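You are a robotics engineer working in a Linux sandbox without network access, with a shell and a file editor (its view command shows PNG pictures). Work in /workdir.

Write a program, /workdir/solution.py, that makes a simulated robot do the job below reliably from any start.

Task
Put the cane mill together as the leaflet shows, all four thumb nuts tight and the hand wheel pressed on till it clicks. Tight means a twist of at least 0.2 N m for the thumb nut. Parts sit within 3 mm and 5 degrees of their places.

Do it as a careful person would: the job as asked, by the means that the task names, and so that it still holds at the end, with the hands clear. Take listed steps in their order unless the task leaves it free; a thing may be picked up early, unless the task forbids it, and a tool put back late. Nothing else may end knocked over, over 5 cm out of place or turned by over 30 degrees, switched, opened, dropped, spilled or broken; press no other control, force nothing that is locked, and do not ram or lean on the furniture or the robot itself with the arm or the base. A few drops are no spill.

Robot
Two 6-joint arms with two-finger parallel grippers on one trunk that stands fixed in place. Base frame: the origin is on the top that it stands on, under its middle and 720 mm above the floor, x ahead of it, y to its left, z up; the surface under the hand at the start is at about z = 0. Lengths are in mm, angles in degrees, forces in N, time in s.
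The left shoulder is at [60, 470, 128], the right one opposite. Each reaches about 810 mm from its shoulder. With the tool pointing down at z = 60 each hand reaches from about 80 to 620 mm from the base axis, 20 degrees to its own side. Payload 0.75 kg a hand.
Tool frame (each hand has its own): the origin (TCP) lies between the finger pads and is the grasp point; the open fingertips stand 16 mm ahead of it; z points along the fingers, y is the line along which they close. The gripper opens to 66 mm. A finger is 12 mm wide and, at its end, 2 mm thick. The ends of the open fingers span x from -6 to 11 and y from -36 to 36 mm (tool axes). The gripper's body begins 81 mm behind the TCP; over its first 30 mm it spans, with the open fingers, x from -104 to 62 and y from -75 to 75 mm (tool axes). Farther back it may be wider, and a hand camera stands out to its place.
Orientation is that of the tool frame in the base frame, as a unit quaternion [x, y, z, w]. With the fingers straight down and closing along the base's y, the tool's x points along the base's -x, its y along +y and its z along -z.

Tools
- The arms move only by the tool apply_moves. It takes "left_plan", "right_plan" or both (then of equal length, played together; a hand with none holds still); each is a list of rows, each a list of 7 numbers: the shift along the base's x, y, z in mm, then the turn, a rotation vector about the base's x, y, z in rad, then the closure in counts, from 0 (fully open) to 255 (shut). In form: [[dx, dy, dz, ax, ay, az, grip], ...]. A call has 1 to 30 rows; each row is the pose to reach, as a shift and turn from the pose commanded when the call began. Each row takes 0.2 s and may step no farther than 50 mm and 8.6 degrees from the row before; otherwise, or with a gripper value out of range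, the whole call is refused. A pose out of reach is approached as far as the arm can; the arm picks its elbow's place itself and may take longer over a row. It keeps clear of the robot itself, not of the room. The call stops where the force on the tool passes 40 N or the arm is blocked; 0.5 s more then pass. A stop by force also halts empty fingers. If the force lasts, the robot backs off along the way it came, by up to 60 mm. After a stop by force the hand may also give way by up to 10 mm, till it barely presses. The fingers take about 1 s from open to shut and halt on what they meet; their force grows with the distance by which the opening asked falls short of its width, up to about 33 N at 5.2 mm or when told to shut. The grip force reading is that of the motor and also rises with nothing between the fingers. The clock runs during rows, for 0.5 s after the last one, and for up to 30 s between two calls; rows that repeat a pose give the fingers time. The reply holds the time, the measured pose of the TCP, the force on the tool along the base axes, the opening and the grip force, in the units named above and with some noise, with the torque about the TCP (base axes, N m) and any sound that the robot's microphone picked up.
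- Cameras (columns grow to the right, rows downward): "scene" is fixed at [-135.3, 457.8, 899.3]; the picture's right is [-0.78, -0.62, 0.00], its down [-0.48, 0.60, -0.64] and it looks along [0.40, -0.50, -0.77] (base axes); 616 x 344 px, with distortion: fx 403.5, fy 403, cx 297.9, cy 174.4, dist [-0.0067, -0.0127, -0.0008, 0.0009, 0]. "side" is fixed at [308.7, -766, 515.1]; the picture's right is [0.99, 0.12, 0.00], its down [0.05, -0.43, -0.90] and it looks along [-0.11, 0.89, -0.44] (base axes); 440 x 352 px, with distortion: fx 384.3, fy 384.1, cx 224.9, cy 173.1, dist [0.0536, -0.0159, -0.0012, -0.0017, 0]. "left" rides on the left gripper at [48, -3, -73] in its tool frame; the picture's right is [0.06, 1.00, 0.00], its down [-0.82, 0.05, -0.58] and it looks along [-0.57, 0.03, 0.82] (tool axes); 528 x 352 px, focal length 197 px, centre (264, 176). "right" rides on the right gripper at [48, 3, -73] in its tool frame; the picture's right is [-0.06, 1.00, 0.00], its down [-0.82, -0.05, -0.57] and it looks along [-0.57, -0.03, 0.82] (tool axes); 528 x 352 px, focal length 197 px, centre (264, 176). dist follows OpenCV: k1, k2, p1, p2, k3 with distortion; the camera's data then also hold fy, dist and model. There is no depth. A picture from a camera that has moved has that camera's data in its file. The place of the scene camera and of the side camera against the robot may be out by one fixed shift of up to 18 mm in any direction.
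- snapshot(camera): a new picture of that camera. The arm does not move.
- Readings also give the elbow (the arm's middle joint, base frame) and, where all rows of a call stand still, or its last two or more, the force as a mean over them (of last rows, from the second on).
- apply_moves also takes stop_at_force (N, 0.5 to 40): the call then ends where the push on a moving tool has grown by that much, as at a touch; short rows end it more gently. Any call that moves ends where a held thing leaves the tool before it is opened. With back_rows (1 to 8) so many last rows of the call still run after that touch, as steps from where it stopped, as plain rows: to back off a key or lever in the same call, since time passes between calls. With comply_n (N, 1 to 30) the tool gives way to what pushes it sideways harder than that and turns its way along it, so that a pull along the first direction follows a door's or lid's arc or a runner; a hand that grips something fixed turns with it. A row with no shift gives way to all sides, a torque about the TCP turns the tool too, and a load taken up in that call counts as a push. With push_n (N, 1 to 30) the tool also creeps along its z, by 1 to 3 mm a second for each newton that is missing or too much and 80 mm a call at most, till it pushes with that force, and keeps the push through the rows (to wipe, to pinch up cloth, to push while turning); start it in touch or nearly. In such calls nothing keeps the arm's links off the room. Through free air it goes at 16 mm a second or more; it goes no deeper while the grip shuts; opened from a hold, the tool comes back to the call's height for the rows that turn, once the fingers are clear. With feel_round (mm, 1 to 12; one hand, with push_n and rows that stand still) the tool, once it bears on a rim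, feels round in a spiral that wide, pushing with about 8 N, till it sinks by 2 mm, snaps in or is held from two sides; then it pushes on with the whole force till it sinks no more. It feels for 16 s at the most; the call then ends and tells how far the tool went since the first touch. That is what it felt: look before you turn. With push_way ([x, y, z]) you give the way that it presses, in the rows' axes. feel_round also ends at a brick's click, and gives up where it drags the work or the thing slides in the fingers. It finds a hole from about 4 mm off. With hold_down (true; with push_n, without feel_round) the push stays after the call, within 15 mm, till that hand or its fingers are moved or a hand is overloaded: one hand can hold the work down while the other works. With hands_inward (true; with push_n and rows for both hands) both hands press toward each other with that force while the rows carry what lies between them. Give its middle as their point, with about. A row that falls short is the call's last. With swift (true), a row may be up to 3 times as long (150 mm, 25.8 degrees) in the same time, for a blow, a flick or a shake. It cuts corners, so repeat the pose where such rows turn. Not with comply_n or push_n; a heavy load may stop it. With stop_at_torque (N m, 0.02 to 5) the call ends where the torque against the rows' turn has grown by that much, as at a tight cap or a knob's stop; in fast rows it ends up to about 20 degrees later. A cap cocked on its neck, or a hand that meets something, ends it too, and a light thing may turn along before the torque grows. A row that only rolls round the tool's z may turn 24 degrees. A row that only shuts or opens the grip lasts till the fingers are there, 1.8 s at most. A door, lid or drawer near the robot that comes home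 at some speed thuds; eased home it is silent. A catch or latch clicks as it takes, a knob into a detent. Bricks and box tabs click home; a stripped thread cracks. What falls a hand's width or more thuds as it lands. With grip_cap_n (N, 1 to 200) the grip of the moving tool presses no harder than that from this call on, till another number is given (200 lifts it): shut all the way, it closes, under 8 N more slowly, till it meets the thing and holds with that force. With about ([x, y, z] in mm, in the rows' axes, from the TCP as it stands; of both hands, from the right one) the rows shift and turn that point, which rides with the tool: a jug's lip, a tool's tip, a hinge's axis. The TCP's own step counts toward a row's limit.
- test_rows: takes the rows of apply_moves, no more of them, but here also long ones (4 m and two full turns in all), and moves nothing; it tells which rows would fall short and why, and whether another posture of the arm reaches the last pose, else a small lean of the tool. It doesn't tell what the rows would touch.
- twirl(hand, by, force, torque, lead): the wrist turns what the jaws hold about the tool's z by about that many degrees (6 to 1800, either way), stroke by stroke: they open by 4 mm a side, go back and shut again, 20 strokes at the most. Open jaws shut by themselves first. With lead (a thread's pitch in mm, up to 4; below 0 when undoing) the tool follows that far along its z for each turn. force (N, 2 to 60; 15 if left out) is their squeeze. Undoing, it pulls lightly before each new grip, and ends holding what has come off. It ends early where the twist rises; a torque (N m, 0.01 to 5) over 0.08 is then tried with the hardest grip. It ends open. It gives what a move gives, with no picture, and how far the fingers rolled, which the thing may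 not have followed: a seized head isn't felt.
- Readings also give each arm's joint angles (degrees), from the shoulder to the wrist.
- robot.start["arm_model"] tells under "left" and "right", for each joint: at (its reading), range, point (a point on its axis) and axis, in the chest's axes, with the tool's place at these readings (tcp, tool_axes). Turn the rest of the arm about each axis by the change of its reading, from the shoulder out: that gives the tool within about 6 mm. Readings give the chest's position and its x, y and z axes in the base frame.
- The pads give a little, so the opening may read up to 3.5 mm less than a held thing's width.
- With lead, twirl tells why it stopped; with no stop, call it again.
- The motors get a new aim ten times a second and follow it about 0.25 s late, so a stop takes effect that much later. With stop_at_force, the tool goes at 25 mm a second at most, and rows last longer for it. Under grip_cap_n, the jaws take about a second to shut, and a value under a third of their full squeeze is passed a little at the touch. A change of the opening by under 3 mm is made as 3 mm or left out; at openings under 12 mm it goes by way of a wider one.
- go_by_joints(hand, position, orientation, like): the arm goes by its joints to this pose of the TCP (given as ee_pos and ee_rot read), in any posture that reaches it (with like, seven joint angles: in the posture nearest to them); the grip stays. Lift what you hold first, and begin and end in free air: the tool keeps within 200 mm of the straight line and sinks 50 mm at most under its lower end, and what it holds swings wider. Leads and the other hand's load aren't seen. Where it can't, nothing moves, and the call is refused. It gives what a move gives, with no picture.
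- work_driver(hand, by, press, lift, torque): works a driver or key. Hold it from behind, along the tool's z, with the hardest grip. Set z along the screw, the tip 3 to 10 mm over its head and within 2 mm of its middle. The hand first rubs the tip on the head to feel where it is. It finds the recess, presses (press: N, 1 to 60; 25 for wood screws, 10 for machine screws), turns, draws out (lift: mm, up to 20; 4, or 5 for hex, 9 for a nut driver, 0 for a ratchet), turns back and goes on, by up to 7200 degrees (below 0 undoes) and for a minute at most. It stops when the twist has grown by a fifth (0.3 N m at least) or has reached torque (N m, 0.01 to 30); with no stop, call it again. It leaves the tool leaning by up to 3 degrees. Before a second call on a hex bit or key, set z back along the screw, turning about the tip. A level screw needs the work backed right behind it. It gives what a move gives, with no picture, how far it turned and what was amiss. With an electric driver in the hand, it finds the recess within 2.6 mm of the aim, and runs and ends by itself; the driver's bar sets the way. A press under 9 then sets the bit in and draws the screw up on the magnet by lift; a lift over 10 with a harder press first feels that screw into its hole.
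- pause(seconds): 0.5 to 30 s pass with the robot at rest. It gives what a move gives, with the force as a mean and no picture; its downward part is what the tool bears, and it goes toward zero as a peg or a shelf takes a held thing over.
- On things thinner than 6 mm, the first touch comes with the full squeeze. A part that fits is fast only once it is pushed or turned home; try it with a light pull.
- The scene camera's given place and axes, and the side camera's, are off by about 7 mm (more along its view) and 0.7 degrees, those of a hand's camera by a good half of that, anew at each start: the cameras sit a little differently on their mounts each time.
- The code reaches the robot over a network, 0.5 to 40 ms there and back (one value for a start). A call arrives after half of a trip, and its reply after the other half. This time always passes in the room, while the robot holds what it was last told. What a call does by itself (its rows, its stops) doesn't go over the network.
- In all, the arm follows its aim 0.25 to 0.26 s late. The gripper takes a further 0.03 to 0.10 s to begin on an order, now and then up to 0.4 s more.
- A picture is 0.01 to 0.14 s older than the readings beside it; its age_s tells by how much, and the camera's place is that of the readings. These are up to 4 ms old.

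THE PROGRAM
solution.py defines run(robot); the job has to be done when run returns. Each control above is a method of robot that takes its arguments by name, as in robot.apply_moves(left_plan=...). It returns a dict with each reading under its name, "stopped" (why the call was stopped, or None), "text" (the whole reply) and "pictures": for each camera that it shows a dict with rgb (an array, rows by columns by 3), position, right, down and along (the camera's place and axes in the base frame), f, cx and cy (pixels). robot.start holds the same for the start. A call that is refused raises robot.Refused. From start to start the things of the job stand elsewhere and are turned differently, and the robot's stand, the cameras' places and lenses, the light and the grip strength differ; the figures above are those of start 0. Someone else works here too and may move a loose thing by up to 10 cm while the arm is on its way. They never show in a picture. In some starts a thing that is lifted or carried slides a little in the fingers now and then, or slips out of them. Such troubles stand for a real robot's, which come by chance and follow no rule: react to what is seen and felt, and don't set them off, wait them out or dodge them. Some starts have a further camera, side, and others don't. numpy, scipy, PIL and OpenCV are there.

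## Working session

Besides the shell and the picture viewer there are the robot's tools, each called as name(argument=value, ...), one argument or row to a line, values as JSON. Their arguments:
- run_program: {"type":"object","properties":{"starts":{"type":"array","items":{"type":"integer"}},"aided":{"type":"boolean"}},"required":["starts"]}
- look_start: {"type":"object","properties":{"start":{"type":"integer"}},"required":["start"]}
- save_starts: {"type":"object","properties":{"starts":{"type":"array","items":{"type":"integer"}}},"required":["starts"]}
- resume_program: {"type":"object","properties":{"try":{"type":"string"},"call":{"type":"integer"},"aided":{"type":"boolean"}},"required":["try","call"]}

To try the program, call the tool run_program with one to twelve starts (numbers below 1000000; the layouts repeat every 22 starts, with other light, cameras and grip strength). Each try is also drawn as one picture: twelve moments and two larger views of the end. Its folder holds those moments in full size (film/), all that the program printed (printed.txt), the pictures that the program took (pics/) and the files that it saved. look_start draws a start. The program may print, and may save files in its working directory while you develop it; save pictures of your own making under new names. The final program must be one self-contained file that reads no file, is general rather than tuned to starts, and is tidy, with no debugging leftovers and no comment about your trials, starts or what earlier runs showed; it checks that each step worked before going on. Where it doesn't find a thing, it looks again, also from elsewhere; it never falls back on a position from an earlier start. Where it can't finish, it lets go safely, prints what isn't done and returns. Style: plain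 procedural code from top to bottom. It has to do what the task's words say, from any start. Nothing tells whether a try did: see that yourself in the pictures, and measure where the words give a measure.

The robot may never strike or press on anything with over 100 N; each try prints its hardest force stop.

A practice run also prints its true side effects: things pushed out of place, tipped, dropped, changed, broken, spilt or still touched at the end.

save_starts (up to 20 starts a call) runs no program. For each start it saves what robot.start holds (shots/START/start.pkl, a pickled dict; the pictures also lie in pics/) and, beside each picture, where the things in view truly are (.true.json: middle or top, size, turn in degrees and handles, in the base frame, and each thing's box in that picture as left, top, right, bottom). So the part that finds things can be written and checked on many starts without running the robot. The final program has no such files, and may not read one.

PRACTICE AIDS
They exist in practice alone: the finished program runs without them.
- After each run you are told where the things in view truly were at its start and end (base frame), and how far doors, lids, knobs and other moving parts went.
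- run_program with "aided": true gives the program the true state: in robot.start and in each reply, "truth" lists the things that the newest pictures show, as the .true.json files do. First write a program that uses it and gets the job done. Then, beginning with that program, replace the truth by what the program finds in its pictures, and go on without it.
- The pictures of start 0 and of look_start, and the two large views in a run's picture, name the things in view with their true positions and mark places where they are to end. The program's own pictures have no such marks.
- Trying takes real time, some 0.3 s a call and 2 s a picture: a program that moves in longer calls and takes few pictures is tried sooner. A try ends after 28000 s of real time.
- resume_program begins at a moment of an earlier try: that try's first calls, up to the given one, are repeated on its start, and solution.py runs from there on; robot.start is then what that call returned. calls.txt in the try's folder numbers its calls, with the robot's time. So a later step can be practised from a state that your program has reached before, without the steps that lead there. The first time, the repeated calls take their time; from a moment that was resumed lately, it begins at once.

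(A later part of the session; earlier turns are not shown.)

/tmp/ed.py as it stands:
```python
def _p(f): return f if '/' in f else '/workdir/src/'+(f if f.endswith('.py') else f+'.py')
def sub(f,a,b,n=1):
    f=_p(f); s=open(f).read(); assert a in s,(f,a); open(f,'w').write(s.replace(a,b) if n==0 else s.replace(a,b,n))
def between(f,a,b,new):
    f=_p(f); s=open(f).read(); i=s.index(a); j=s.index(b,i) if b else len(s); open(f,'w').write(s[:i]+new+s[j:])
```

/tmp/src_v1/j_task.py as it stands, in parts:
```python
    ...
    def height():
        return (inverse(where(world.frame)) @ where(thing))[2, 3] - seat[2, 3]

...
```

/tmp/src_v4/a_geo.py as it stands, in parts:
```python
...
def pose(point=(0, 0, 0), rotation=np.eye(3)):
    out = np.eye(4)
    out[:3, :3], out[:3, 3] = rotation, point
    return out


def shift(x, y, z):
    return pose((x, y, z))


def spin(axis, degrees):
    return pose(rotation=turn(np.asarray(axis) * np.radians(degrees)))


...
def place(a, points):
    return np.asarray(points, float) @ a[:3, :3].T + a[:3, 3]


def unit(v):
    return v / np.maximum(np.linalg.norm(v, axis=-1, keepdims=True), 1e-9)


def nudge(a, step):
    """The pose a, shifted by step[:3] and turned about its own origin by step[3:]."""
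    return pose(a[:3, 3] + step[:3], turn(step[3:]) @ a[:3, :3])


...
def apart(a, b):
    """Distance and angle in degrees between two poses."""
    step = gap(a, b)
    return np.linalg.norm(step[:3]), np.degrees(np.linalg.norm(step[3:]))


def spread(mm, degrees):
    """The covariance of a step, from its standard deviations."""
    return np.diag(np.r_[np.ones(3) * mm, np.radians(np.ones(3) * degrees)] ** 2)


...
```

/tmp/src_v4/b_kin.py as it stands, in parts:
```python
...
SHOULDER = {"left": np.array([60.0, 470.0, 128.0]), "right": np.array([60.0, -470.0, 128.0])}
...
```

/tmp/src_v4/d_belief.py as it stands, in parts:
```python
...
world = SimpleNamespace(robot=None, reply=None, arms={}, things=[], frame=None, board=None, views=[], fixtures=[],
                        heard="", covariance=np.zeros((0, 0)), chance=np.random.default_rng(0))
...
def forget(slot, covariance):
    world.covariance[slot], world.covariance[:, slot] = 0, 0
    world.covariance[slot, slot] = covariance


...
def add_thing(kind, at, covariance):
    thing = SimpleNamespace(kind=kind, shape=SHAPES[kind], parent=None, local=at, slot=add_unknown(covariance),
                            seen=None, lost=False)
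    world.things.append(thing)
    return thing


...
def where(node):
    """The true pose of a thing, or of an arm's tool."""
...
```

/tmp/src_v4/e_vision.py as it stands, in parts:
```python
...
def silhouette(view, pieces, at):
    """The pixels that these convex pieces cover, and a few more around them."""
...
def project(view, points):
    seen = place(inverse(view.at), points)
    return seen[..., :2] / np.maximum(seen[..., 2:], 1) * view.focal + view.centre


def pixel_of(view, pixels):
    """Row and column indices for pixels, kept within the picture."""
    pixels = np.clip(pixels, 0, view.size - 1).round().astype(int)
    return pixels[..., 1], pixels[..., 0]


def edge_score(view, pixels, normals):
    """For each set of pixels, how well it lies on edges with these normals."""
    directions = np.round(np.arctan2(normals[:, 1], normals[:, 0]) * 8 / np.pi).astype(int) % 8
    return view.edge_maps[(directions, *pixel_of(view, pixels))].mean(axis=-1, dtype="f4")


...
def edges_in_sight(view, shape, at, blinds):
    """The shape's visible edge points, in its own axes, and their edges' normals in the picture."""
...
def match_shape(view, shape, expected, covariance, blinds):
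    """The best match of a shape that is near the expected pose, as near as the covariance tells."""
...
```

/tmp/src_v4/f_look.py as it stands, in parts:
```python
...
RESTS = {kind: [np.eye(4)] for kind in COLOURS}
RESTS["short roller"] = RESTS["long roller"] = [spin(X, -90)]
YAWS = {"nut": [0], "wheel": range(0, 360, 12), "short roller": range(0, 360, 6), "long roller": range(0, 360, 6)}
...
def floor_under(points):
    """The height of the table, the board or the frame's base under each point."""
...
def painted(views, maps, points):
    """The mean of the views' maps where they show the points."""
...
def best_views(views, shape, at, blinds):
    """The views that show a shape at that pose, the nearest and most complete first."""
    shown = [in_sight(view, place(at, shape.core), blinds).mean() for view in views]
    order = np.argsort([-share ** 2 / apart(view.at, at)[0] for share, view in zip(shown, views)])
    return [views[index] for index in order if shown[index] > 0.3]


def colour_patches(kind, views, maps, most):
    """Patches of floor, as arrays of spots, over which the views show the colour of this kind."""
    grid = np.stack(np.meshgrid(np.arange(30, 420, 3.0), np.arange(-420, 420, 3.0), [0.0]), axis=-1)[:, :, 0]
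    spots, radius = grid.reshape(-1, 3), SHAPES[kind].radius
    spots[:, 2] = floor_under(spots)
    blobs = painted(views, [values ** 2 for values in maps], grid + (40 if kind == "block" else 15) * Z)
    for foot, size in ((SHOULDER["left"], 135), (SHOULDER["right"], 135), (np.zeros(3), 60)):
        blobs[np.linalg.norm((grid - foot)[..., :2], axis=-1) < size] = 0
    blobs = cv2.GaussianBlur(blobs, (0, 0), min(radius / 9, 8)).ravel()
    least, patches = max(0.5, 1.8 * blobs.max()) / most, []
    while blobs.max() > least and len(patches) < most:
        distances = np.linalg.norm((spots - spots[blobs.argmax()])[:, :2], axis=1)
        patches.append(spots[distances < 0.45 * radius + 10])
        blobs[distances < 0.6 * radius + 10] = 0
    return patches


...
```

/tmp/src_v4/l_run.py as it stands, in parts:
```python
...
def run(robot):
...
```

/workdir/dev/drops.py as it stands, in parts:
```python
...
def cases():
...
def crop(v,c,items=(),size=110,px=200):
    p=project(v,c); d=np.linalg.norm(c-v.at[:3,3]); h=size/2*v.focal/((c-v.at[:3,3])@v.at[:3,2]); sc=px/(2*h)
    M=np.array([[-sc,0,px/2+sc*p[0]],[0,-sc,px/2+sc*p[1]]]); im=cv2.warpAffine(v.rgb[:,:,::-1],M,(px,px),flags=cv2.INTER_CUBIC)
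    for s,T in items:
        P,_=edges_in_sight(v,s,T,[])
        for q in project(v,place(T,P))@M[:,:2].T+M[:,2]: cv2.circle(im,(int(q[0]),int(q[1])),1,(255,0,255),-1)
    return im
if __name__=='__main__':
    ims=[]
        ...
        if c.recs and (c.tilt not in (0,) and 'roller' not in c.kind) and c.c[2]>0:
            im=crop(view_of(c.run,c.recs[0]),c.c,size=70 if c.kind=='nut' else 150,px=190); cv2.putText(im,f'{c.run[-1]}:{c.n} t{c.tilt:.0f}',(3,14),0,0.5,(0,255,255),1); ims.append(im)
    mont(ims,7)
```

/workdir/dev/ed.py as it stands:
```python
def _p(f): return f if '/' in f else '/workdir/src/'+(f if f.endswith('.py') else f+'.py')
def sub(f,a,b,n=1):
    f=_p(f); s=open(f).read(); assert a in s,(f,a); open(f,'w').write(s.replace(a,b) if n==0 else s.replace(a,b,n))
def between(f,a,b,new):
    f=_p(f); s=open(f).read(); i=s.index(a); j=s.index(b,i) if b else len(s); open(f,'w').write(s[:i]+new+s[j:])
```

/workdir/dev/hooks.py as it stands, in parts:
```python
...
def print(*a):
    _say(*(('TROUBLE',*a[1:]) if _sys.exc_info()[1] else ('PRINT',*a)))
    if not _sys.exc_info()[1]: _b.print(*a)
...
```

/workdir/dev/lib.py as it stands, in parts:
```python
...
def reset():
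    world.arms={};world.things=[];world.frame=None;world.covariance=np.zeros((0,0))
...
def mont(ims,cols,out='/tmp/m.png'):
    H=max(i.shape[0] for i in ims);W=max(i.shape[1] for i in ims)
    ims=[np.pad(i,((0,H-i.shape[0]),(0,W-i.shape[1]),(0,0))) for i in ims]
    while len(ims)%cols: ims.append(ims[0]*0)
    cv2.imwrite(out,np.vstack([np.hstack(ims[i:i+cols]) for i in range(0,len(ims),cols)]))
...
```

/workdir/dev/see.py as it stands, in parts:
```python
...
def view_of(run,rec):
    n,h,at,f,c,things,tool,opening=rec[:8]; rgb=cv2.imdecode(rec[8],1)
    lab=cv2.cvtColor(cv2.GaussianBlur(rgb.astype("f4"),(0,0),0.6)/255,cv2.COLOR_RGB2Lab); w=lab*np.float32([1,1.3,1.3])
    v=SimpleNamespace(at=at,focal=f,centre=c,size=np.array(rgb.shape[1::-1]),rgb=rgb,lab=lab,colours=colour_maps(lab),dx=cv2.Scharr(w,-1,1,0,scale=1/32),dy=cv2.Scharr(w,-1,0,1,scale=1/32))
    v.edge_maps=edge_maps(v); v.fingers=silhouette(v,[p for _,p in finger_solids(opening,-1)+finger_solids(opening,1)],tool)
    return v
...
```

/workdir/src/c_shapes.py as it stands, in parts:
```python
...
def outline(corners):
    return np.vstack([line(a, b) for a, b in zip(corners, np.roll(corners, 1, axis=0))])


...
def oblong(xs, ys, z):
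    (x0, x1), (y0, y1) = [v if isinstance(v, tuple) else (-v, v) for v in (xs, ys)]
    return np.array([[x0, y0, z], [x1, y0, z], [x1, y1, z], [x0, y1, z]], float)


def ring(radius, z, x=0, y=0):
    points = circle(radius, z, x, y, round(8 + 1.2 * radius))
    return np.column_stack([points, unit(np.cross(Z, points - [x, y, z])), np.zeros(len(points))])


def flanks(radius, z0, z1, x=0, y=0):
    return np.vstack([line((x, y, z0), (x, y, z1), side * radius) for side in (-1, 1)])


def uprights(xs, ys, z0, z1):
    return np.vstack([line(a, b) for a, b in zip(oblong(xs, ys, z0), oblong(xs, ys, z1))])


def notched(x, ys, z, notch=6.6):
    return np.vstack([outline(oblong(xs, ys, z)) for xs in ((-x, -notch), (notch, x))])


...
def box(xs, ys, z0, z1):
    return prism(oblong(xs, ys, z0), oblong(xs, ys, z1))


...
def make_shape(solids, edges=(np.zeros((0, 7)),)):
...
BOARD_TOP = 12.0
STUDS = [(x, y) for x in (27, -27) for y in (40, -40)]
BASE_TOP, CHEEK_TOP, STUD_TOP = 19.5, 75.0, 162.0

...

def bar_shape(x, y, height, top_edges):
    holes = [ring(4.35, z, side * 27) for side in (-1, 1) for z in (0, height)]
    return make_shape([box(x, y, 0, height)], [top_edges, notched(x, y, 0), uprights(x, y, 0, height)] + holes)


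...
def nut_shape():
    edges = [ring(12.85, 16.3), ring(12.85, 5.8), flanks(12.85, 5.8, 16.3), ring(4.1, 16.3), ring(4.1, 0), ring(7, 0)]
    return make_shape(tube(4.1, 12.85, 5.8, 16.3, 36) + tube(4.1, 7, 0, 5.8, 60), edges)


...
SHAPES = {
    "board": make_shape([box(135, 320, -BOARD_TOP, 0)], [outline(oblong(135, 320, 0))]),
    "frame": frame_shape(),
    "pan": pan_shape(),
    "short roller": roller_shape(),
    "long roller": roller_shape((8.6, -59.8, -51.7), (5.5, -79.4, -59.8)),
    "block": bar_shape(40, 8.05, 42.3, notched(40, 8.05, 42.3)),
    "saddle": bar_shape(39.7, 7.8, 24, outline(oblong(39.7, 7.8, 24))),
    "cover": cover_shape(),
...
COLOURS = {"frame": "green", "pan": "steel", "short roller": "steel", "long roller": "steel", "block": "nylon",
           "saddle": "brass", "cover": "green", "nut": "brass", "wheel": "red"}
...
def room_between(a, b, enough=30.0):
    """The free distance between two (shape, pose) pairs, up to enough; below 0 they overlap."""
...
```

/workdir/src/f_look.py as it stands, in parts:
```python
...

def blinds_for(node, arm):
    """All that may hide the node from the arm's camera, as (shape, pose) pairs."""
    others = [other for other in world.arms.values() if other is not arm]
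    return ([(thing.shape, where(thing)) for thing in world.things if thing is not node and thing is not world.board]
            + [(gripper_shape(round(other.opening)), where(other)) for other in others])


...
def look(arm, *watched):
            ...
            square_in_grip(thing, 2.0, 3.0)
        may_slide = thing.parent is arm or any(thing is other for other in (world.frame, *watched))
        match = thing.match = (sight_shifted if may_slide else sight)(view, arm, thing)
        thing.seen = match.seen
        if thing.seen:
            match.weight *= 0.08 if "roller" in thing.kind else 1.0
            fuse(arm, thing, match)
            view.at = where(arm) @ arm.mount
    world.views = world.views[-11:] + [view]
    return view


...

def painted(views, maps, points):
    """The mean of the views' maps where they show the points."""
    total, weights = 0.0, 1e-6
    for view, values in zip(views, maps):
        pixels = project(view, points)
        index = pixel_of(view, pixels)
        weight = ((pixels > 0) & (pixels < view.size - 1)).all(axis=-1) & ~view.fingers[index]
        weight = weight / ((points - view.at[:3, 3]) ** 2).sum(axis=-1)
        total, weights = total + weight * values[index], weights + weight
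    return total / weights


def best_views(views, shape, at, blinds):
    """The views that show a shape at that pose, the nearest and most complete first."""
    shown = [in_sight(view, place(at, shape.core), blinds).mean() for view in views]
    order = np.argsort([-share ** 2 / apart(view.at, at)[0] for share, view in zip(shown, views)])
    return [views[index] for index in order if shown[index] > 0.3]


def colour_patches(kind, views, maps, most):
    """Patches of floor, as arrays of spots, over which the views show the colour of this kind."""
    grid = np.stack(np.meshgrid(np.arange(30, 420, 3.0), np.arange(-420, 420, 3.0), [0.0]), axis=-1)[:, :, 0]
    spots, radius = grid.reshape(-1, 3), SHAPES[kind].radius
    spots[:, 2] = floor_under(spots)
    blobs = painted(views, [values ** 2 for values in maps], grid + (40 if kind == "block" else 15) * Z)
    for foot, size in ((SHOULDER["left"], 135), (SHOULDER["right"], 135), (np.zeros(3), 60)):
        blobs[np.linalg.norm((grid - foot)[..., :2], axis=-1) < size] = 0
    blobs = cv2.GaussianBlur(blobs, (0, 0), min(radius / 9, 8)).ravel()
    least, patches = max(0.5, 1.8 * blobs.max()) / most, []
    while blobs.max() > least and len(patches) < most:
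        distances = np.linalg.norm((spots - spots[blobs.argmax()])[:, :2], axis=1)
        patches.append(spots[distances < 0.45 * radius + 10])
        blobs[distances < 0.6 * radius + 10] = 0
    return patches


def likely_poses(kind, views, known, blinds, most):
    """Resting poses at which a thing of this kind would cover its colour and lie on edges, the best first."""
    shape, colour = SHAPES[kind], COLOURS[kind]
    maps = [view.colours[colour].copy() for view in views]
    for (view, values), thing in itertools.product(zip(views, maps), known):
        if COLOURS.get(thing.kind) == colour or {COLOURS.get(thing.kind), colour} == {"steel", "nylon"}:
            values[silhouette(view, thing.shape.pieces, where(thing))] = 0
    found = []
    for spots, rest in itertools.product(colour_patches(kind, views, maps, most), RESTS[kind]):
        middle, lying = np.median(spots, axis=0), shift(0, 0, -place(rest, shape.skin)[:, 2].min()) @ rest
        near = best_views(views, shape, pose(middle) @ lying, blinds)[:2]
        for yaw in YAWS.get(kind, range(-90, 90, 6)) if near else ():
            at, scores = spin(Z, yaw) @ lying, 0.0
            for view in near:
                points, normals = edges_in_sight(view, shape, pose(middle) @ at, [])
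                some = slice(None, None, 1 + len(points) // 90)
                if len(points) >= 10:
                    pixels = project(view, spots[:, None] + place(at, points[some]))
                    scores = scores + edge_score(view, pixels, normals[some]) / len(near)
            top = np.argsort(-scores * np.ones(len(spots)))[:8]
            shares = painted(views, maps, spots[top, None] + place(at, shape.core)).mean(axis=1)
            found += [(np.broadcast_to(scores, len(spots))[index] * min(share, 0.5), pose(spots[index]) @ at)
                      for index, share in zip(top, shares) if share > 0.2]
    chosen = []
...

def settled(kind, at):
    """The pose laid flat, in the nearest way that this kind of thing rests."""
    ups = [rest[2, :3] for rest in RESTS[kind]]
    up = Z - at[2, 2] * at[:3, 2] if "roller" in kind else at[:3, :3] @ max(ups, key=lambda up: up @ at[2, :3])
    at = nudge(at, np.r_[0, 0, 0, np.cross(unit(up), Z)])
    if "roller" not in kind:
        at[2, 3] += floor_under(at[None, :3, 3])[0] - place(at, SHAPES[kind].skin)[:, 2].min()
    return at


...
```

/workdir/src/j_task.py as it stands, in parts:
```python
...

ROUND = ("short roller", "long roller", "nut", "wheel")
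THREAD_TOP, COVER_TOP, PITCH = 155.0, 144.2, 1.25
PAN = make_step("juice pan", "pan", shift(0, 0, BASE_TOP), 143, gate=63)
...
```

View /tmp/m.png

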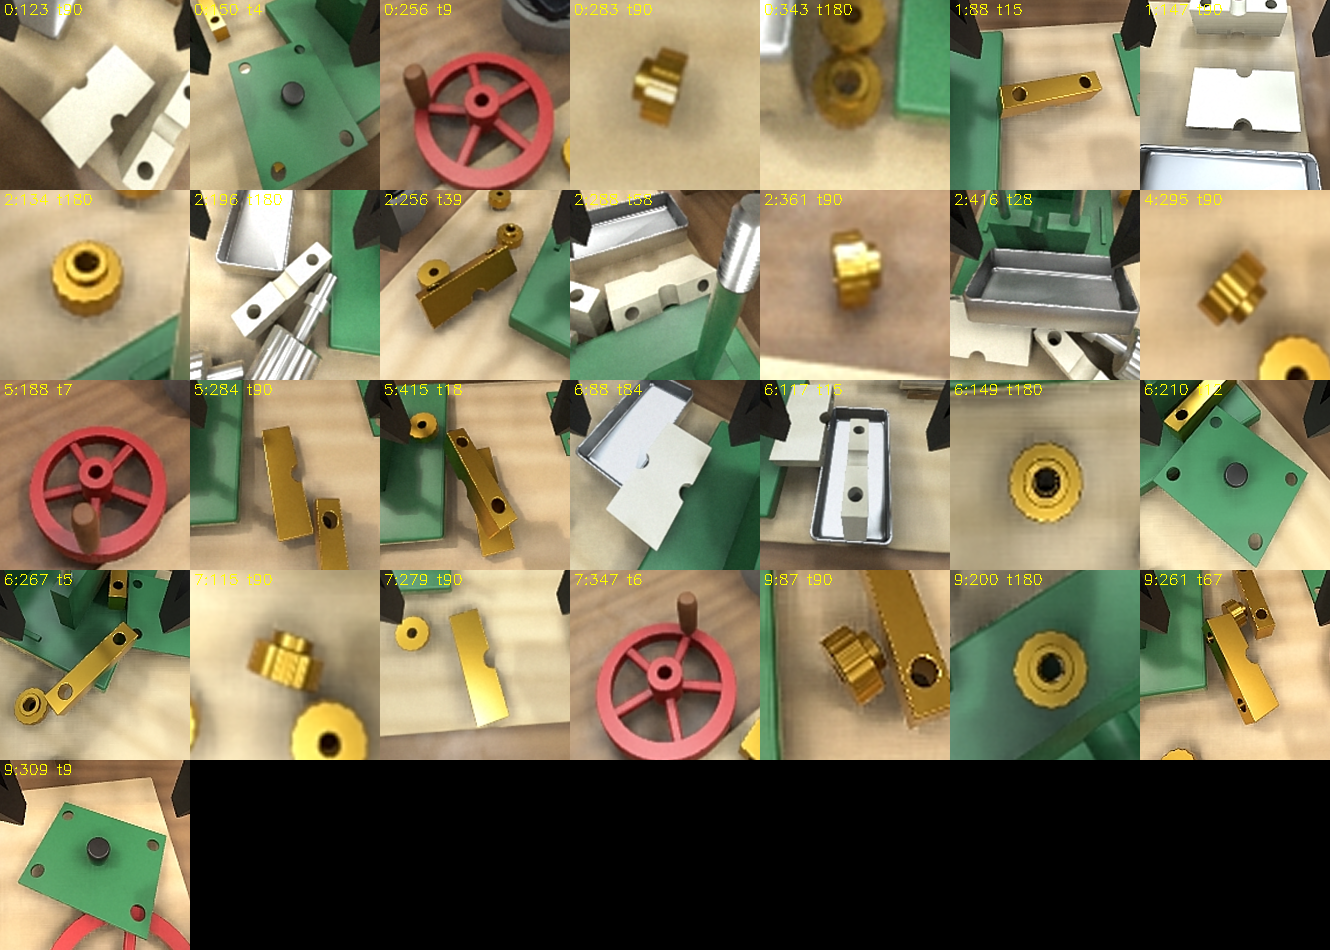

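```bash
cd /workdir/dev; python3 - <<'E'
from ed import *
sub('c_shapes','''def bar_shape(x, y, height, top_edges):
    holes = [ring(4.35, z, side * 27) for side in (-1, 1) for z in (0, height)]
    return make_shape([box(x, y, 0, height)], [top_edges, notched(x, y, 0), uprights(x, y, 0, height)] + holes)
''','''def bar_shape(x, y, height, notches):
    edges = [uprights(x, y, 0, height)]
    for z in (0, height):
        edges += [notched(x, y, z) if z in notches else outline(oblong(x, y, z)), ring(4.35, z, -27), ring(4.35, z, 27)]
    for z, side in itertools.product(notches, (-y, y)):
        arc = ring(NOTCH, side, 0, z)[:, [0, 2, 1, 3, 5, 4, 6]]
        edges.append(arc[(arc[:, 2] > 1) & (arc[:, 2] < height - 1)])
    return make_shape([box(x, y, 0, height)], edges)
''')
sub('c_shapes','''def notched(x, ys, z, notch=6.6):
    return np.vstack([outline(oblong(xs, ys, z)) for xs in ((-x, -notch), (notch, x))])''','''def notched(x, ys, z):
    return np.vstack([outline(oblong(xs, ys, z)) for xs in ((-x, -NOTCH), (NOTCH, x))])''')
sub('c_shapes','BASE_TOP, CHEEK_TOP, STUD_TOP = 19.5, 75.0, 162.0','BASE_TOP, CHEEK_TOP, STUD_TOP, NOTCH = 19.5, 75.0, 162.0, 6.6')
sub('c_shapes','bar_shape(40, 8.05, 42.3, notched(40, 8.05, 42.3))','bar_shape(40, 8.05, 42.3, (0, 42.3))')
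sub('c_shapes','bar_shape(39.7, 7.8, 24, outline(oblong(39.7, 7.8, 24)))','bar_shape(39.7, 7.8, 24, (0,))')
sub('c_shapes','''    edges = [ring(12.85, 16.3), ring(12.85, 5.8), flanks(12.85, 5.8, 16.3), ring(4.1, 16.3), ring(4.1, 0), ring(7, 0)]
''','''    edges = [ring(radius, z) for radius, z in ((12.85, 16.3), (12.85, 5.8), (4.1, 16.3), (4.1, 0), (7, 0))]
    edges += [flanks(12.85, 5.8, 16.3), flanks(7, 0, 5.8)]
''')
E
cat > t24.py <<'E'
from drops import *
import multiprocessing as mp
def setup(c):
    reset(); world.board=None
    for k,T,_ in c.recs[-1][5]:
        t=add_thing(k,T,spread(1,1))
        if k=='frame': world.frame=t
        if k=='board': world.board=t
    return [view_of(c.run,r) for r in c.recs]
def judge(c,at):
    if at is None: return 'none',False
    s=SHAPES[c.kind]; e=place(at,s.middle)-c.c; tilt=np.degrees(np.arccos(np.clip(at[2,2],-1,1)))
    dt=abs(tilt-c.tilt) if c.kind not in('block','short roller','long roller') else min(abs(tilt-c.tilt),abs(180-tilt-c.tilt))
    return f'e{e.round().astype(int)} t{tilt:.0f}/{c.tilt:.0f}', np.linalg.norm(e)<10 and dt<10
def one(c):
    views=setup(c); t0=time.time()
    global colour_patches
    orig=G['_patches']
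    G['colour_patches']=lambda *a:[p for p in orig(*a) if np.linalg.norm(np.median(p,axis=0)[:2]-c.c[:2])<SHAPES[c.kind].radius*0.8+10]
    f=G['TRY'](c,views); txt,ok=judge(c,f and f.at)
    return c,f and f.at,f"{c.run[-1]}:{c.n} {c.kind} {txt} q{f.quality if f else 0:.2f} {time.time()-t0:.0f}s",ok
import drops,see,lib
G=lib.__dict__; G['_patches']=G['colour_patches']
if __name__=='__main__':
    exec(open(sys.argv[1]).read(),G)
    cs=[c for c in cases() if c.recs and c.c[2]>0 and (len(sys.argv)<3 or any(k in c.kind or k==f'{c.run[-1]}:{c.n}' for k in sys.argv[2:]))]
    with mp.Pool(2) as p: R=p.map(one,cs,1)
    print(sum(r[3] for r in R),'of',len(R),'ok; q',np.percentile([float(r[2].split(' q')[1].split()[0]) for r in R if r[3]],[0,10,50]),'time',np.mean([float(r[2].split()[-1][:-1]) for r in R]))
    ims=[]
    for c,at,txt,ok in R:
        if not ok:
            print(txt)
            for rec in c.recs[:2]:
                im=crop(view_of(c.run,rec),c.c,[(SHAPES[c.kind],at)] if at is not None else [],size=70 if c.kind=='nut' else 170,px=200); cv2.putText(im,f'{c.run[-1]}:{c.n}',(3,14),0,0.5,(0,255,255),1); ims.append(im)
    if ims: mont(ims[:30],6)
E
sed -i 's/np.arange(30, 420, 3.0)/np.arange(-90, 420, 3.0)/' ../src/f_look.py
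echo "def TRY(c,views): return search(c.kind,views,world.things)" > /tmp/try0.py; time python3 t24.py /tmp/try0.py
```

```text
41 of 76 ok; q [0.48 0.59 0.79] time 2.0789473684210527
0:123 block none q0.00 2s
0:150 cover none q0.00 4s
0:283 nut none q0.00 0s
0:343 nut e[ 1  4 -4] t1/180 q0.58 0s
1:56 nut none q0.00 0s
1:88 saddle none q0.00 0s
1:147 block none q0.00 2s
1:192 nut none q0.00 0s
2:134 nut none q0.00 0s
2:256 saddle none q0.00 2s
2:288 block none q0.00 2s
2:352 nut none q0.00 0s
2:361 nut none q0.00 0s
2:416 pan e[-3  0 -8] t2/28 q0.65 2s
4:116 long roller none q0.00 4s
4:200 block none q0.00 0s
4:295 nut none q0.00 0s
4:304 nut none q0.00 0s
5:284 saddle none q0.00 2s
5:415 saddle e[ 0 -3  0] t2/18 q0.61 2s
6:88 block none q0.00 3s
6:117 block none q0.00 0s
6:149 nut none q0.00 0s
6:267 saddle none q0.00 0s
6:299 nut none q0.00 0s
6:360 nut none q0.00 0s
7:86 long roller none q0.00 4s
7:115 nut none q0.00 0s
7:146 nut none q0.00 0s
7:279 saddle none q0.00 2s
7:315 nut none q0.00 0s
9:87 nut none q0.00 0s
9:148 long roller none q0.00 4s
9:200 nut none q0.00 0s
9:261 saddle none q0.00 2s
real	1m58.367s
user	3m25.136s
sys	0m4.723s
```

```bash
cd /workdir/dev; cat > /tmp/d.py <<'E'
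import sys; sys.path.insert(0,'/workdir/dev')
from t24 import *
ims=[]
for c in cases():
    if f'{c.run[-1]}:{c.n}' in ('1:56','1:192','2:352','4:304','6:299','4:200','6:267','1:88'):
        views=setup(c); maps=[v.colours[COLOURS[c.kind]].copy() for v in views]
        for (view, values), thing in itertools.product(zip(views, maps), world.things):
            if COLOURS.get(thing.kind)==COLOURS[c.kind]: values[silhouette(view, thing.shape.pieces, where(thing))] = 0
        P=G['_patches'](c.kind,views,maps,6)
        print(c.run[-1],c.n,c.c,len(views),[np.median(p,axis=0).round() for p in P])
        ims.append(cv2.resize(np.vstack([views[0].rgb[:,:,::-1],np.repeat((maps[0]*255).astype('u1')[...,None],3,2)])[::-1,::-1],None,fx=.6,fy=.6))
mont(ims,4)
E
python3 /tmp/d.py
```

```text
1 56 [102.  82.  20.] 3 [array([ 15., 294.,   0.]), array([396., 165.,   0.]), array([408., 180.,   0.]), array([393., 192.,   0.]), array([411., 258.,   0.]), array([-84., 324.,   0.])]
1 88 [ 269. -138.   34.] 3 [array([405., -87.,   0.]), array([396., -57.,   0.]), array([ 405., -123.,    0.]), array([405., -21.,   0.]), array([ 405., -186.,    0.]), array([378., -24.,   0.])]
1 192 [195. -70.  40.] 3 [array([ 276., -147.,   12.]), array([ 399., -111.,    0.]), array([393., -90.,   0.]), array([411., -96.,   0.]), array([378., -66.,   0.]), array([ 411., -234.,    0.])]
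2 352 [119. 128.  20.] 3 [array([141., -48.,  12.]), array([150.,  21.,  12.]), array([156., -21.,  12.]), array([405., 270.,   0.]), array([135., -69.,  12.]), array([54., 99.,  0.])]
4 200 [235. -96.  53.] 3 [array([ -78., -252.,    0.]), array([270.,  75.,  12.]), array([288., 108.,  12.]), array([ -78., -213.,    0.]), array([ -57., -234.,    0.]), array([252.,  42.,  32.])]
4 304 [ 100. -128.   20.] 3 [array([159.,   3.,  12.]), array([ 408., -231.,    0.]), array([  93., -129.,   12.]), array([ 393., -225.,    0.]), array([ 126., -105.,   12.])]
6 267 [195. -71.  45.] 3 [array([405., -66.,   0.]), array([  51., -252.,    0.]), array([405., 267.,   0.]), array([ -30., -258.,    0.]), array([   9., -324.,    0.]), array([405., 165.,   0.])]
6 299 [157.  43.  20.] 3 [array([357., 126.,   0.]), array([369., -39.,   0.]), array([378., 120.,   0.]), array([390., -45.,   0.]), array([378., 144.,   0.]), array([399., 126.,   0.])]
```

View /tmp/m.png

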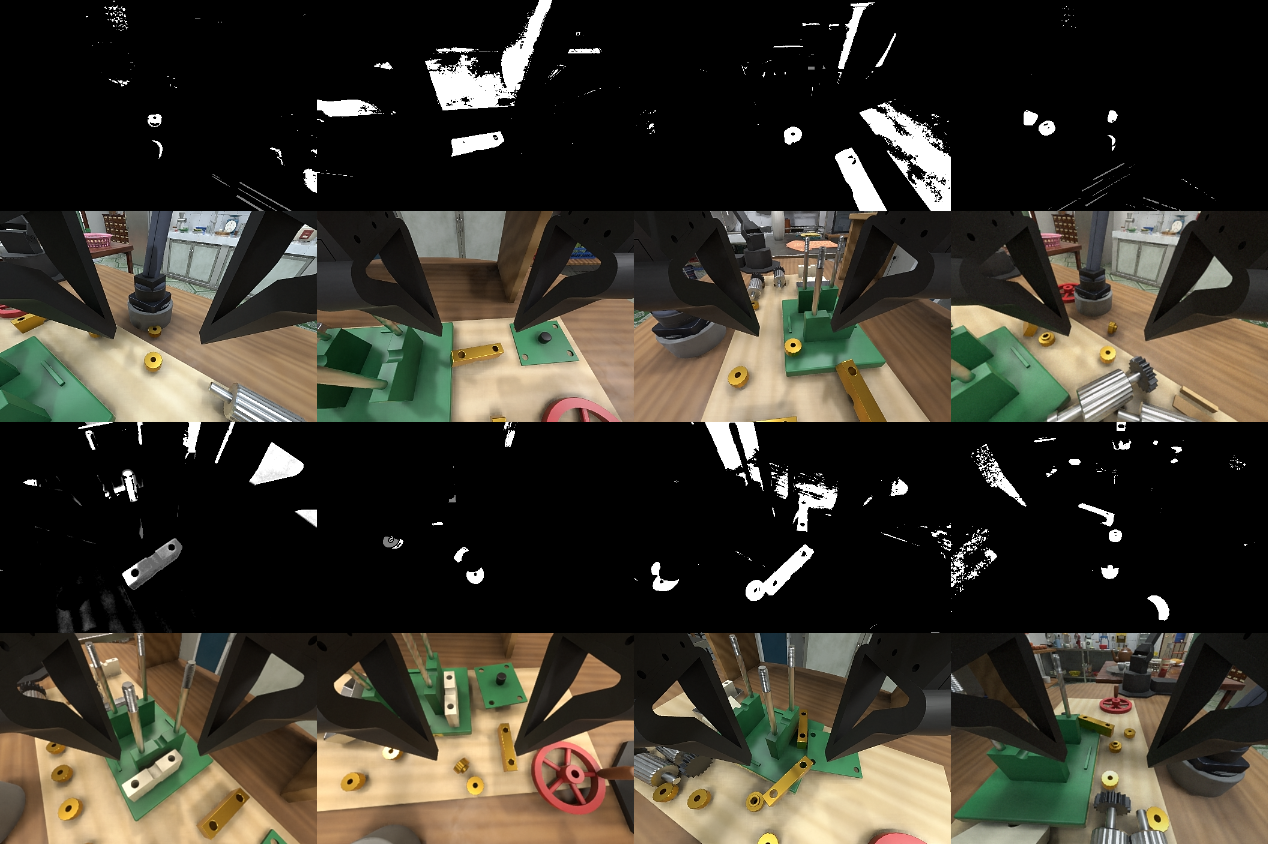

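```bash
cd /workdir/dev; python3 - <<'E'
from ed import *
between('f_look','RESTS = ','def blinds_for','''def ways_to_lie(rolls, pitches, yaws):
    return [spin(Z, yaw) @ spin(Y, pitch) @ spin(X, roll) for roll, pitch, yaw in itertools.product(rolls, pitches, yaws)]


# How each kind of thing is laid out, and how it may lie after a fall.
LAID = {kind: ways_to_lie([0], [0], range(-90, 90, 6)) for kind in COLOURS}
LAID["nut"], LAID["wheel"] = [np.eye(4)], ways_to_lie([0], [0], range(0, 360, 12))
LAID["short roller"] = LAID["long roller"] = ways_to_lie([-90], [0], range(0, 360, 6))
FALLEN = {kind: ways_to_lie((0, -20, 20), (0, -20, 20), range(-90, 90, 10)) for kind in ("pan", "cover")}
FALLEN["wheel"] = ways_to_lie((0, -20, 20), (0, -20, 20), range(0, 360, 12))
FALLEN["nut"] = ways_to_lie((0, 180), [0], [0]) + ways_to_lie((45, 90), [0], range(0, 360, 15))
FALLEN["block"] = ways_to_lie(range(-60, 91, 30), (0, -20, 20), range(0, 180, 10)) + ways_to_lie([0], [90], range(0, 180, 15))
FALLEN["saddle"] = ways_to_lie(range(0, 360, 30), (0, -20, 20), range(0, 180, 10)) + ways_to_lie([0], [90], range(0, 360, 15))
FALLEN["short roller"] = FALLEN["long roller"] = ways_to_lie((-105, -90, -75), [0], range(0, 360, 6))


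''')
between('f_look','def painted','def best_views','''def painted(views, maps, points):
    """The mean of the views' maps where they show the points; less where they only show them from afar."""
    total, weights = 0.0, 1 / 400 ** 2
    for view, values in zip(views, maps):
        pixels = project(view, points)
        index = pixel_of(view, pixels)
        weight = ((pixels > 0) & (pixels < view.size - 1)).all(axis=-1) & ~view.fingers[index]
        weight = weight / ((points - view.at[:3, 3]) ** 2).sum(axis=-1)
        total, weights = total + weight * values[index], weights + weight
    return total / weights


''')
between('f_look','def colour_patches','def settled','''def colour_patches(kind, views, maps, most):
    """Patches of floor, as arrays of spots, over which the views show the colour of this kind."""
    grid = np.stack(np.meshgrid(np.arange(-90, 420, 3.0), np.arange(-420, 420, 3.0), [0.0]), axis=-1)[:, :, 0]
    spots, radius = grid.reshape(-1, 3), SHAPES[kind].radius
    spots[:, 2] = floor_under(spots)
    blobs = painted(views, [values ** 2 for values in maps], grid + (28 if kind == "block" else 12) * Z)
    for foot, size in ((SHOULDER["left"], 135), (SHOULDER["right"], 135), (np.zeros(3), 60)):
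        blobs[np.linalg.norm((grid - foot)[..., :2], axis=-1) < size] = 0
    blobs = (cv2.GaussianBlur(blobs, (0, 0), min(radius / 9, 8)) - 0.7 * cv2.GaussianBlur(blobs, (0, 0), radius / 3)).ravel()
    least, patches = max(0.3, 1.8 * blobs.max()) / most, []
    while blobs.max() > least and len(patches) < most:
        distances = np.linalg.norm((spots - spots[blobs.argmax()])[:, :2], axis=1)
        patches.append(spots[distances < 0.45 * radius + 10])
        blobs[distances < 0.6 * radius + 10] = 0
    return patches


def likely_poses(kind, views, known, blinds, ways, lifts, most):
    """Poses at which a thing of this kind would cover its colour and lie on edges, the best first."""
    shape, colour = SHAPES[kind], COLOURS[kind]
    maps = [view.colours[colour].copy() for view in views]
    for (view, values), thing in itertools.product(zip(views, maps), known):
        if COLOURS.get(thing.kind) == colour or {COLOURS.get(thing.kind), colour} == {"steel", "nylon"}:
            values[silhouette(view, thing.shape.pieces, where(thing))] = 0
    found = []
    for patch in colour_patches(kind, views, maps, most):
        middle, spots = np.median(patch, axis=0), np.vstack([patch + lift * Z for lift in lifts])
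        near = best_views(views, shape, pose(middle) @ on_floor(shape, ways[0]), blinds)[:2]
        for at in [on_floor(shape, way) for way in ways if near]:
            scores = np.zeros(len(spots))
            for view in near:
                points, normals = edges_in_sight(view, shape, pose(middle) @ at, [])
                some = slice(None, None, 1 + len(points) // 90)
                if len(points) >= 10:
                    pixels = project(view, spots[:, None] + place(at, points[some]))
                    scores += edge_score(view, pixels, normals[some]) / len(near)
            top = np.argsort(-scores)[:8]
            shares = painted(views, maps, spots[top, None] + place(at, shape.core)).mean(axis=1)
            found += [(scores[index] * min(share, 0.5), pose(spots[index]) @ at)
                      for index, share in zip(top, shares) if share > 0.2]
    chosen = []
    for _, at in sorted(found, key=lambda pair: -pair[0])[:300]:
        if all(np.linalg.norm(place(at, shape.core) - place(other, shape.core), axis=1).mean() > 9 for other in chosen):
            chosen.append(at)
    return chosen[:most]


def on_floor(shape, way):
    """The shape turned that way, with its middle over the origin and its lowest point at the origin's height."""
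    return shift(*-place(way, shape.middle)[:2], -place(way, shape.skin)[:, 2].min()) @ way


def search(kind, views, known, most=6, doubt=spread([3, 3, 2], [1, 1, 5]), ways=None, lifts=(0,)):
    """The best place for a thing of this kind that none of the known things takes, or None."""
    shape, blinds = SHAPES[kind], [(thing.shape, where(thing)) for thing in known if thing.kind != "board"]
    best = None
    for at in likely_poses(kind, views, known, blinds, ways or LAID[kind], lifts, most):
        covariance, matches = doubt, []
        for view in best_views(views, shape, at, blinds)[:3]:
            match = match_shape(view, shape, at, covariance + spread(1.0, 0.3), blinds)
            if match.count:
                matches.append(match)
                at, covariance = match.at, np.linalg.inv(np.linalg.inv(covariance) + 0.05 * match.weight)
        if matches and all(room_between((shape, shift(0, 0, 3) @ at), blind, 0.0) > -1.9 for blind in blinds):
            quality = np.average([match.quality for match in matches], weights=[match.count for match in matches])
            if quality > (0.42 if "roller" in kind else 0.52) and (best is None or quality > best.quality):
                best = SimpleNamespace(at=at, quality=quality, match=matches[0])
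    return best


''')
E
echo "def TRY(c,views): return search(c.kind,views,world.things,10,spread([3,3,5],[9,9,5]),FALLEN[c.kind],(0,10,20))" > /tmp/try1.py; time timeout 570 python3 t24.py /tmp/try1.py nut saddle cover
```

```text
37 of 42 ok; q [0.61 0.71 0.8 ] time 13.404761904761905
0:184 nut e[2 5 2] t14/0 q0.65 3s
0:343 nut e[28  3 -1] t2/180 q0.65 3s
1:56 nut none q0.00 0s
2:134 nut e[-6  0 -6] t1/180 q0.77 2s
4:295 nut none q0.00 2s
real	5m3.240s
user	9m20.452s
sys	0m10.245s
```

View /tmp/m.png

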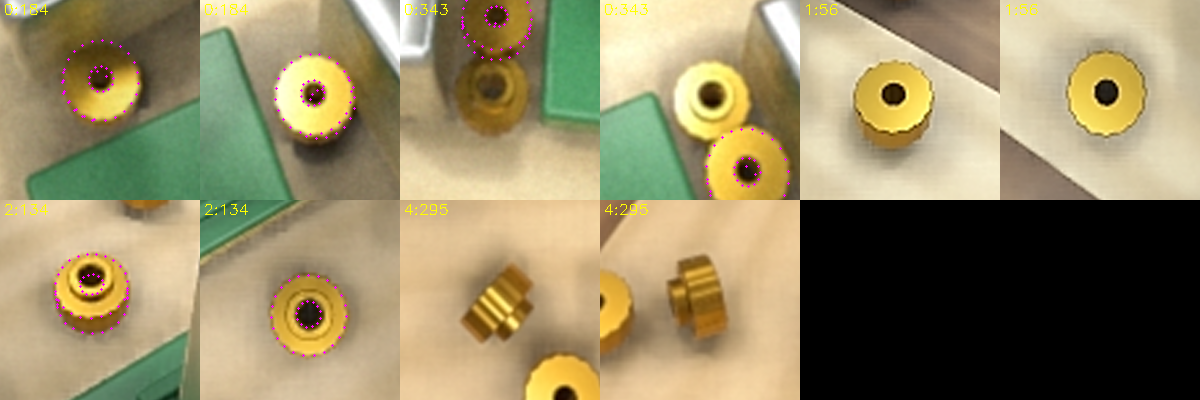

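```bash
cd /workdir/dev; cp /tmp/m.png /tmp/m1.png; time timeout 570 python3 t24.py /tmp/try1.py block pan roller wheel
```

```text
31 of 34 ok; q [0.48 0.53 0.78] time 29.11764705882353
6:117 block none q0.00 0s
7:86 long roller none q0.00 34s
9:148 long roller none q0.00 24s
real	8m56.372s
user	16m19.087s
sys	0m12.816s
```

View /tmp/m.png

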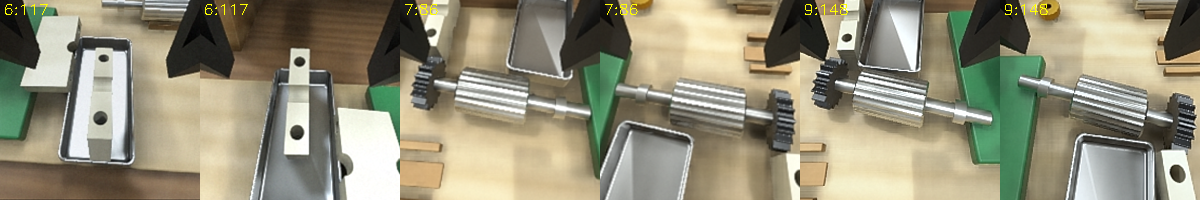

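```bash
cd /workdir/dev; cat > /tmp/d.py <<'E'
import sys; sys.path.insert(0,'/workdir/dev')
from t24 import *
for c in cases():
    if f'{c.run[-1]}:{c.n}' in ('1:56','4:295','7:86','9:148'):
        views=setup(c); maps=[v.colours[COLOURS[c.kind]].copy() for v in views]
        for (view, values), thing in itertools.product(zip(views, maps), world.things):
            if COLOURS.get(thing.kind)==COLOURS[c.kind]: values[silhouette(view, thing.shape.pieces, where(thing))] = 0
        P=G['_patches'](c.kind,views,maps,10)
        print(c.run[-1],c.n,c.c,len(views),[np.median(p,axis=0).round()[:2].astype(int).tolist() for p in P],[float(painted([v],[m],c.c[None])[0].round(2)) for v,m in zip(views,maps)])
        print('   ',[(t.kind[:2],where(t)[:2,3].round().tolist()) for t in world.things if np.linalg.norm(where(t)[:2,3]-c.c[:2])<90])
        if 'roller' in c.kind:
            blinds=[(t.shape,where(t)) for t in world.things if t.kind!='board']
            for at in likely_poses(c.kind,views,world.things,blinds,LAID[c.kind],(0,),6):
                ms=[match_shape(v,SHAPES[c.kind],at,spread([3,3,3],[5,5,5]),blinds) for v in views]
                print('     ',at[:3,3].round(),at[:3,2].round(2),[round(float(m.quality),2) for m in ms],min(room_between((SHAPES[c.kind],shift(0,0,3)@ms[0].at),b,0.) for b in blinds))
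E
python3 /tmp/d.py
```

```text
1 56 [102.  82.  20.] 3 [[48, 45], [-27, -123], [9, 285], [24, 303], [411, 261], [375, 117], [3, 309], [-18, 243], [390, 165], [387, 210]] [0.0, 0.0, 0.0]
    [('nu', [113.0, 78.0])]
4 295 [ 128. -109.   24.] 3 [[90, -129], [150, 6], [411, -231], [129, -105], [396, -225]] [0.81, 0.8, 0.0]
    [('sa', [155.0, -185.0]), ('nu', [116.0, -124.0])]
7 86 [244. 136.  31.] 3 [[303, 96], [360, 93], [255, 126], [399, 87], [252, 183], [285, 285], [300, 213], [252, 69], [357, 216]] [0.81, 0.8, 0.8]
    [('bl', [304.0, 203.0])]
      [298. 109.  33.] [-0.99  0.1   0.  ] [0.35, 0.54, 0.48] 0.0
      [250. 143.  33.] [0.1  0.99 0.  ] [0.51, 0.51, 0.49] -2.0
      [295.  89.  33.] [-0.98  0.21  0.  ] [0.36, 0.5, 0.57] 0.0
      [299. 110.  33.] [ 0.99 -0.1   0.  ] [0.39, 0.39, 0.45] 0.0
      [298. 108.  33.] [-0.91  0.41  0.  ] [0.31, 0.48, 0.44] 0.0
      [296.  88.  33.] [ 0.98 -0.21  0.  ] [0.31, 0.36, 0.41] 0.0
9 148 [225. 134.  35.] 3 [[378, 141], [267, 309], [255, 198], [312, 195], [216, 108], [369, 198], [-72, 15], [267, -390], [264, -339], [207, 165]] [0.0, 0.0, 0.0]
    [('pa', [283.0, 147.0])]
      [230. 140.  33.] [0.21 0.98 0.  ] [0.55, 0.51, 0.55] -2.0
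      [296. 194.  33.] [ 0.99 -0.1   0.  ] [0.33, 0.42, 0.35] -2.0
      [287. 197.  33.] [ 0.99 -0.1   0.  ] [0.32, 0.42, 0.37] -2.0
      [292. 195.  33.] [-1.  0.  0.] [0.36, 0.38, 0.36] -1.7649614455804574
      [283. 194.  33.] [-0.99 -0.1   0.  ] [0.35, 0.41, 0.35] -2.0
      [274. 196.  33.] [-0.99  0.1   0.  ] [0.36, 0.36, 0.31] -0.44056528127094907
```

```bash
cd /workdir/dev; python3 - <<'E'
from ed import *
# ---- search
between('f_look','def ways_to_lie','def blinds_for','''def turned(rolls, pitches, yaws):
    return [spin(Z, yaw) @ spin(Y, pitch) @ spin(X, roll) for roll, pitch, yaw in itertools.product(rolls, pitches, yaws)]


ROUND, TIPS = ("short roller", "long roller", "nut", "wheel"), (0, -20, 20)
# The ways in which each kind of thing is laid out, and those in which it may lie after a fall.
LAID = {kind: turned([0], [0], range(-90, 90, 6)) for kind in COLOURS}
LAID["nut"], LAID["wheel"] = [np.eye(4)], turned([0], [0], range(0, 360, 12))
LAID["short roller"] = LAID["long roller"] = turned([-90], [0], range(0, 360, 6))
FALLEN = {kind: turned(TIPS, TIPS, range(-90, 90, 10)) for kind in ("frame", "pan", "cover")}
FALLEN["wheel"] = turned(TIPS, TIPS, range(0, 360, 12))
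FALLEN["nut"] = turned((0, 180), [0], [0]) + turned((45, 90), [0], range(0, 360, 15))
FALLEN["short roller"] = FALLEN["long roller"] = turned((-105, -90, -75), [0], range(0, 360, 6))
FALLEN["block"] = turned(range(-60, 91, 30), TIPS, range(0, 180, 10)) + turned([0], [90], range(0, 180, 15))
FALLEN["saddle"] = turned(range(0, 360, 30), TIPS, range(0, 180, 10)) + turned([0], [90], range(0, 360, 15))


''')
between('f_look','def on_floor',None,'''def search(kind, views, known, most=6, fallen=False, doubt=spread([3, 3, 2], [1, 1, 5])):
    """The best place for a thing of this kind that none of the known things takes, or None."""
    shape, blinds = SHAPES[kind], [(thing.shape, where(thing)) for thing in known if thing.kind != "board"]
    ways, lifts, best = (FALLEN if fallen else LAID)[kind], (0, 10, 20) if fallen else (0,), None
    for at in likely_poses(kind, views, known, blinds, ways, lifts, most):
        covariance, matches = doubt + fallen * spread([0, 0, 4], [9, 9, 0]), []
        for view in best_views(views, shape, at, blinds)[:3]:
            match = match_shape(view, shape, at, covariance + spread(1.0, 0.3), blinds)
            if match.count:
                matches.append(match)
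                at, covariance = match.at, np.linalg.inv(np.linalg.inv(covariance) + 0.05 * match.weight)
        if matches and all(room_between((shape, shift(0, 0, 3) @ at), blind, 0.0) > -1.9 for blind in blinds):
            quality = np.average([match.quality for match in matches], weights=[match.count for match in matches])
            quality -= fallen * 0.05 * max(-hover(kind, at) - 2, 0)
            if quality > (0.42 if "roller" in kind else 0.52) and (best is None or quality > best.quality):
                best = SimpleNamespace(at=at, quality=quality, match=matches[0])
    return best


def resting_doubt(kind, mm, degrees):
    return spread([mm, mm, 1.5], [1.5, 1.5, degrees]) if "roller" in kind else spread([mm, mm, 0.2], [0.1, 0.1, degrees])


def lay(thing, at, mm, degrees):
    """Takes in that the thing lies loose at about that pose: flat on the floor, if it is nearly so."""
    up = at[2, :3] * [1, 1, 0] if thing.kind in ROUND and abs(at[2, 2]) < 0.5 else at[2, :3].round()
    flat = nudge(at, np.r_[0, 0, 0, np.cross(at[:3, :3] @ unit(up), Z)])
    flat[2, 3] -= hover(thing.kind, flat)
    rests = "roller" not in thing.kind and (np.array(apart(at, flat)) < [6, 40 / np.sqrt(thing.shape.radius)]).all()
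    thing.parent, thing.local, thing.lost = None, flat if rests else at, False
    forget(thing.slot, resting_doubt(thing.kind, mm, degrees) if rests else spread(mm, degrees))
''')
sub('f_look','''def painted(views''','''def hover(kind, at):
    """How far a thing at that pose is clear of the floor."""
    points = place(at, SHAPES[kind].skin)
    return (points[:, 2] - (BOARD_TOP if kind == "frame" else floor_under(points))).min()


def on_floor(shape, way):
    """The shape turned that way, with its middle over the origin and its lowest point at the origin's height."""
    return shift(*-place(way, shape.middle)[:2], -place(way, shape.skin)[:, 2].min()) @ way


def painted(views''')
sub('f_look','world.views[-11:]','world.views[-13:]')
sub('j_task','ROUND = ("short roller", "long roller", "nut", "wheel")\n','')
E
grep -n "settled\|RESTS\|YAWS" ../src/*.py *.py | grep -v "^t[0-9]" | cut -c1-170
```

```text
../src/h_plan.py:128:    lying = RESTS[thing.kind][0].copy()
../src/i_find.py:17:        world.frame = add_thing("frame", settled("frame", found.at), resting_doubt("frame", 30, 10))
../src/i_find.py:66:            return settled(kind, found.at)
../src/j_task.py:69:    let_go(thing, None, settled(thing.kind, where(thing)), resting_doubt(thing.kind, 4, 4), ABOVE * Z)
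```

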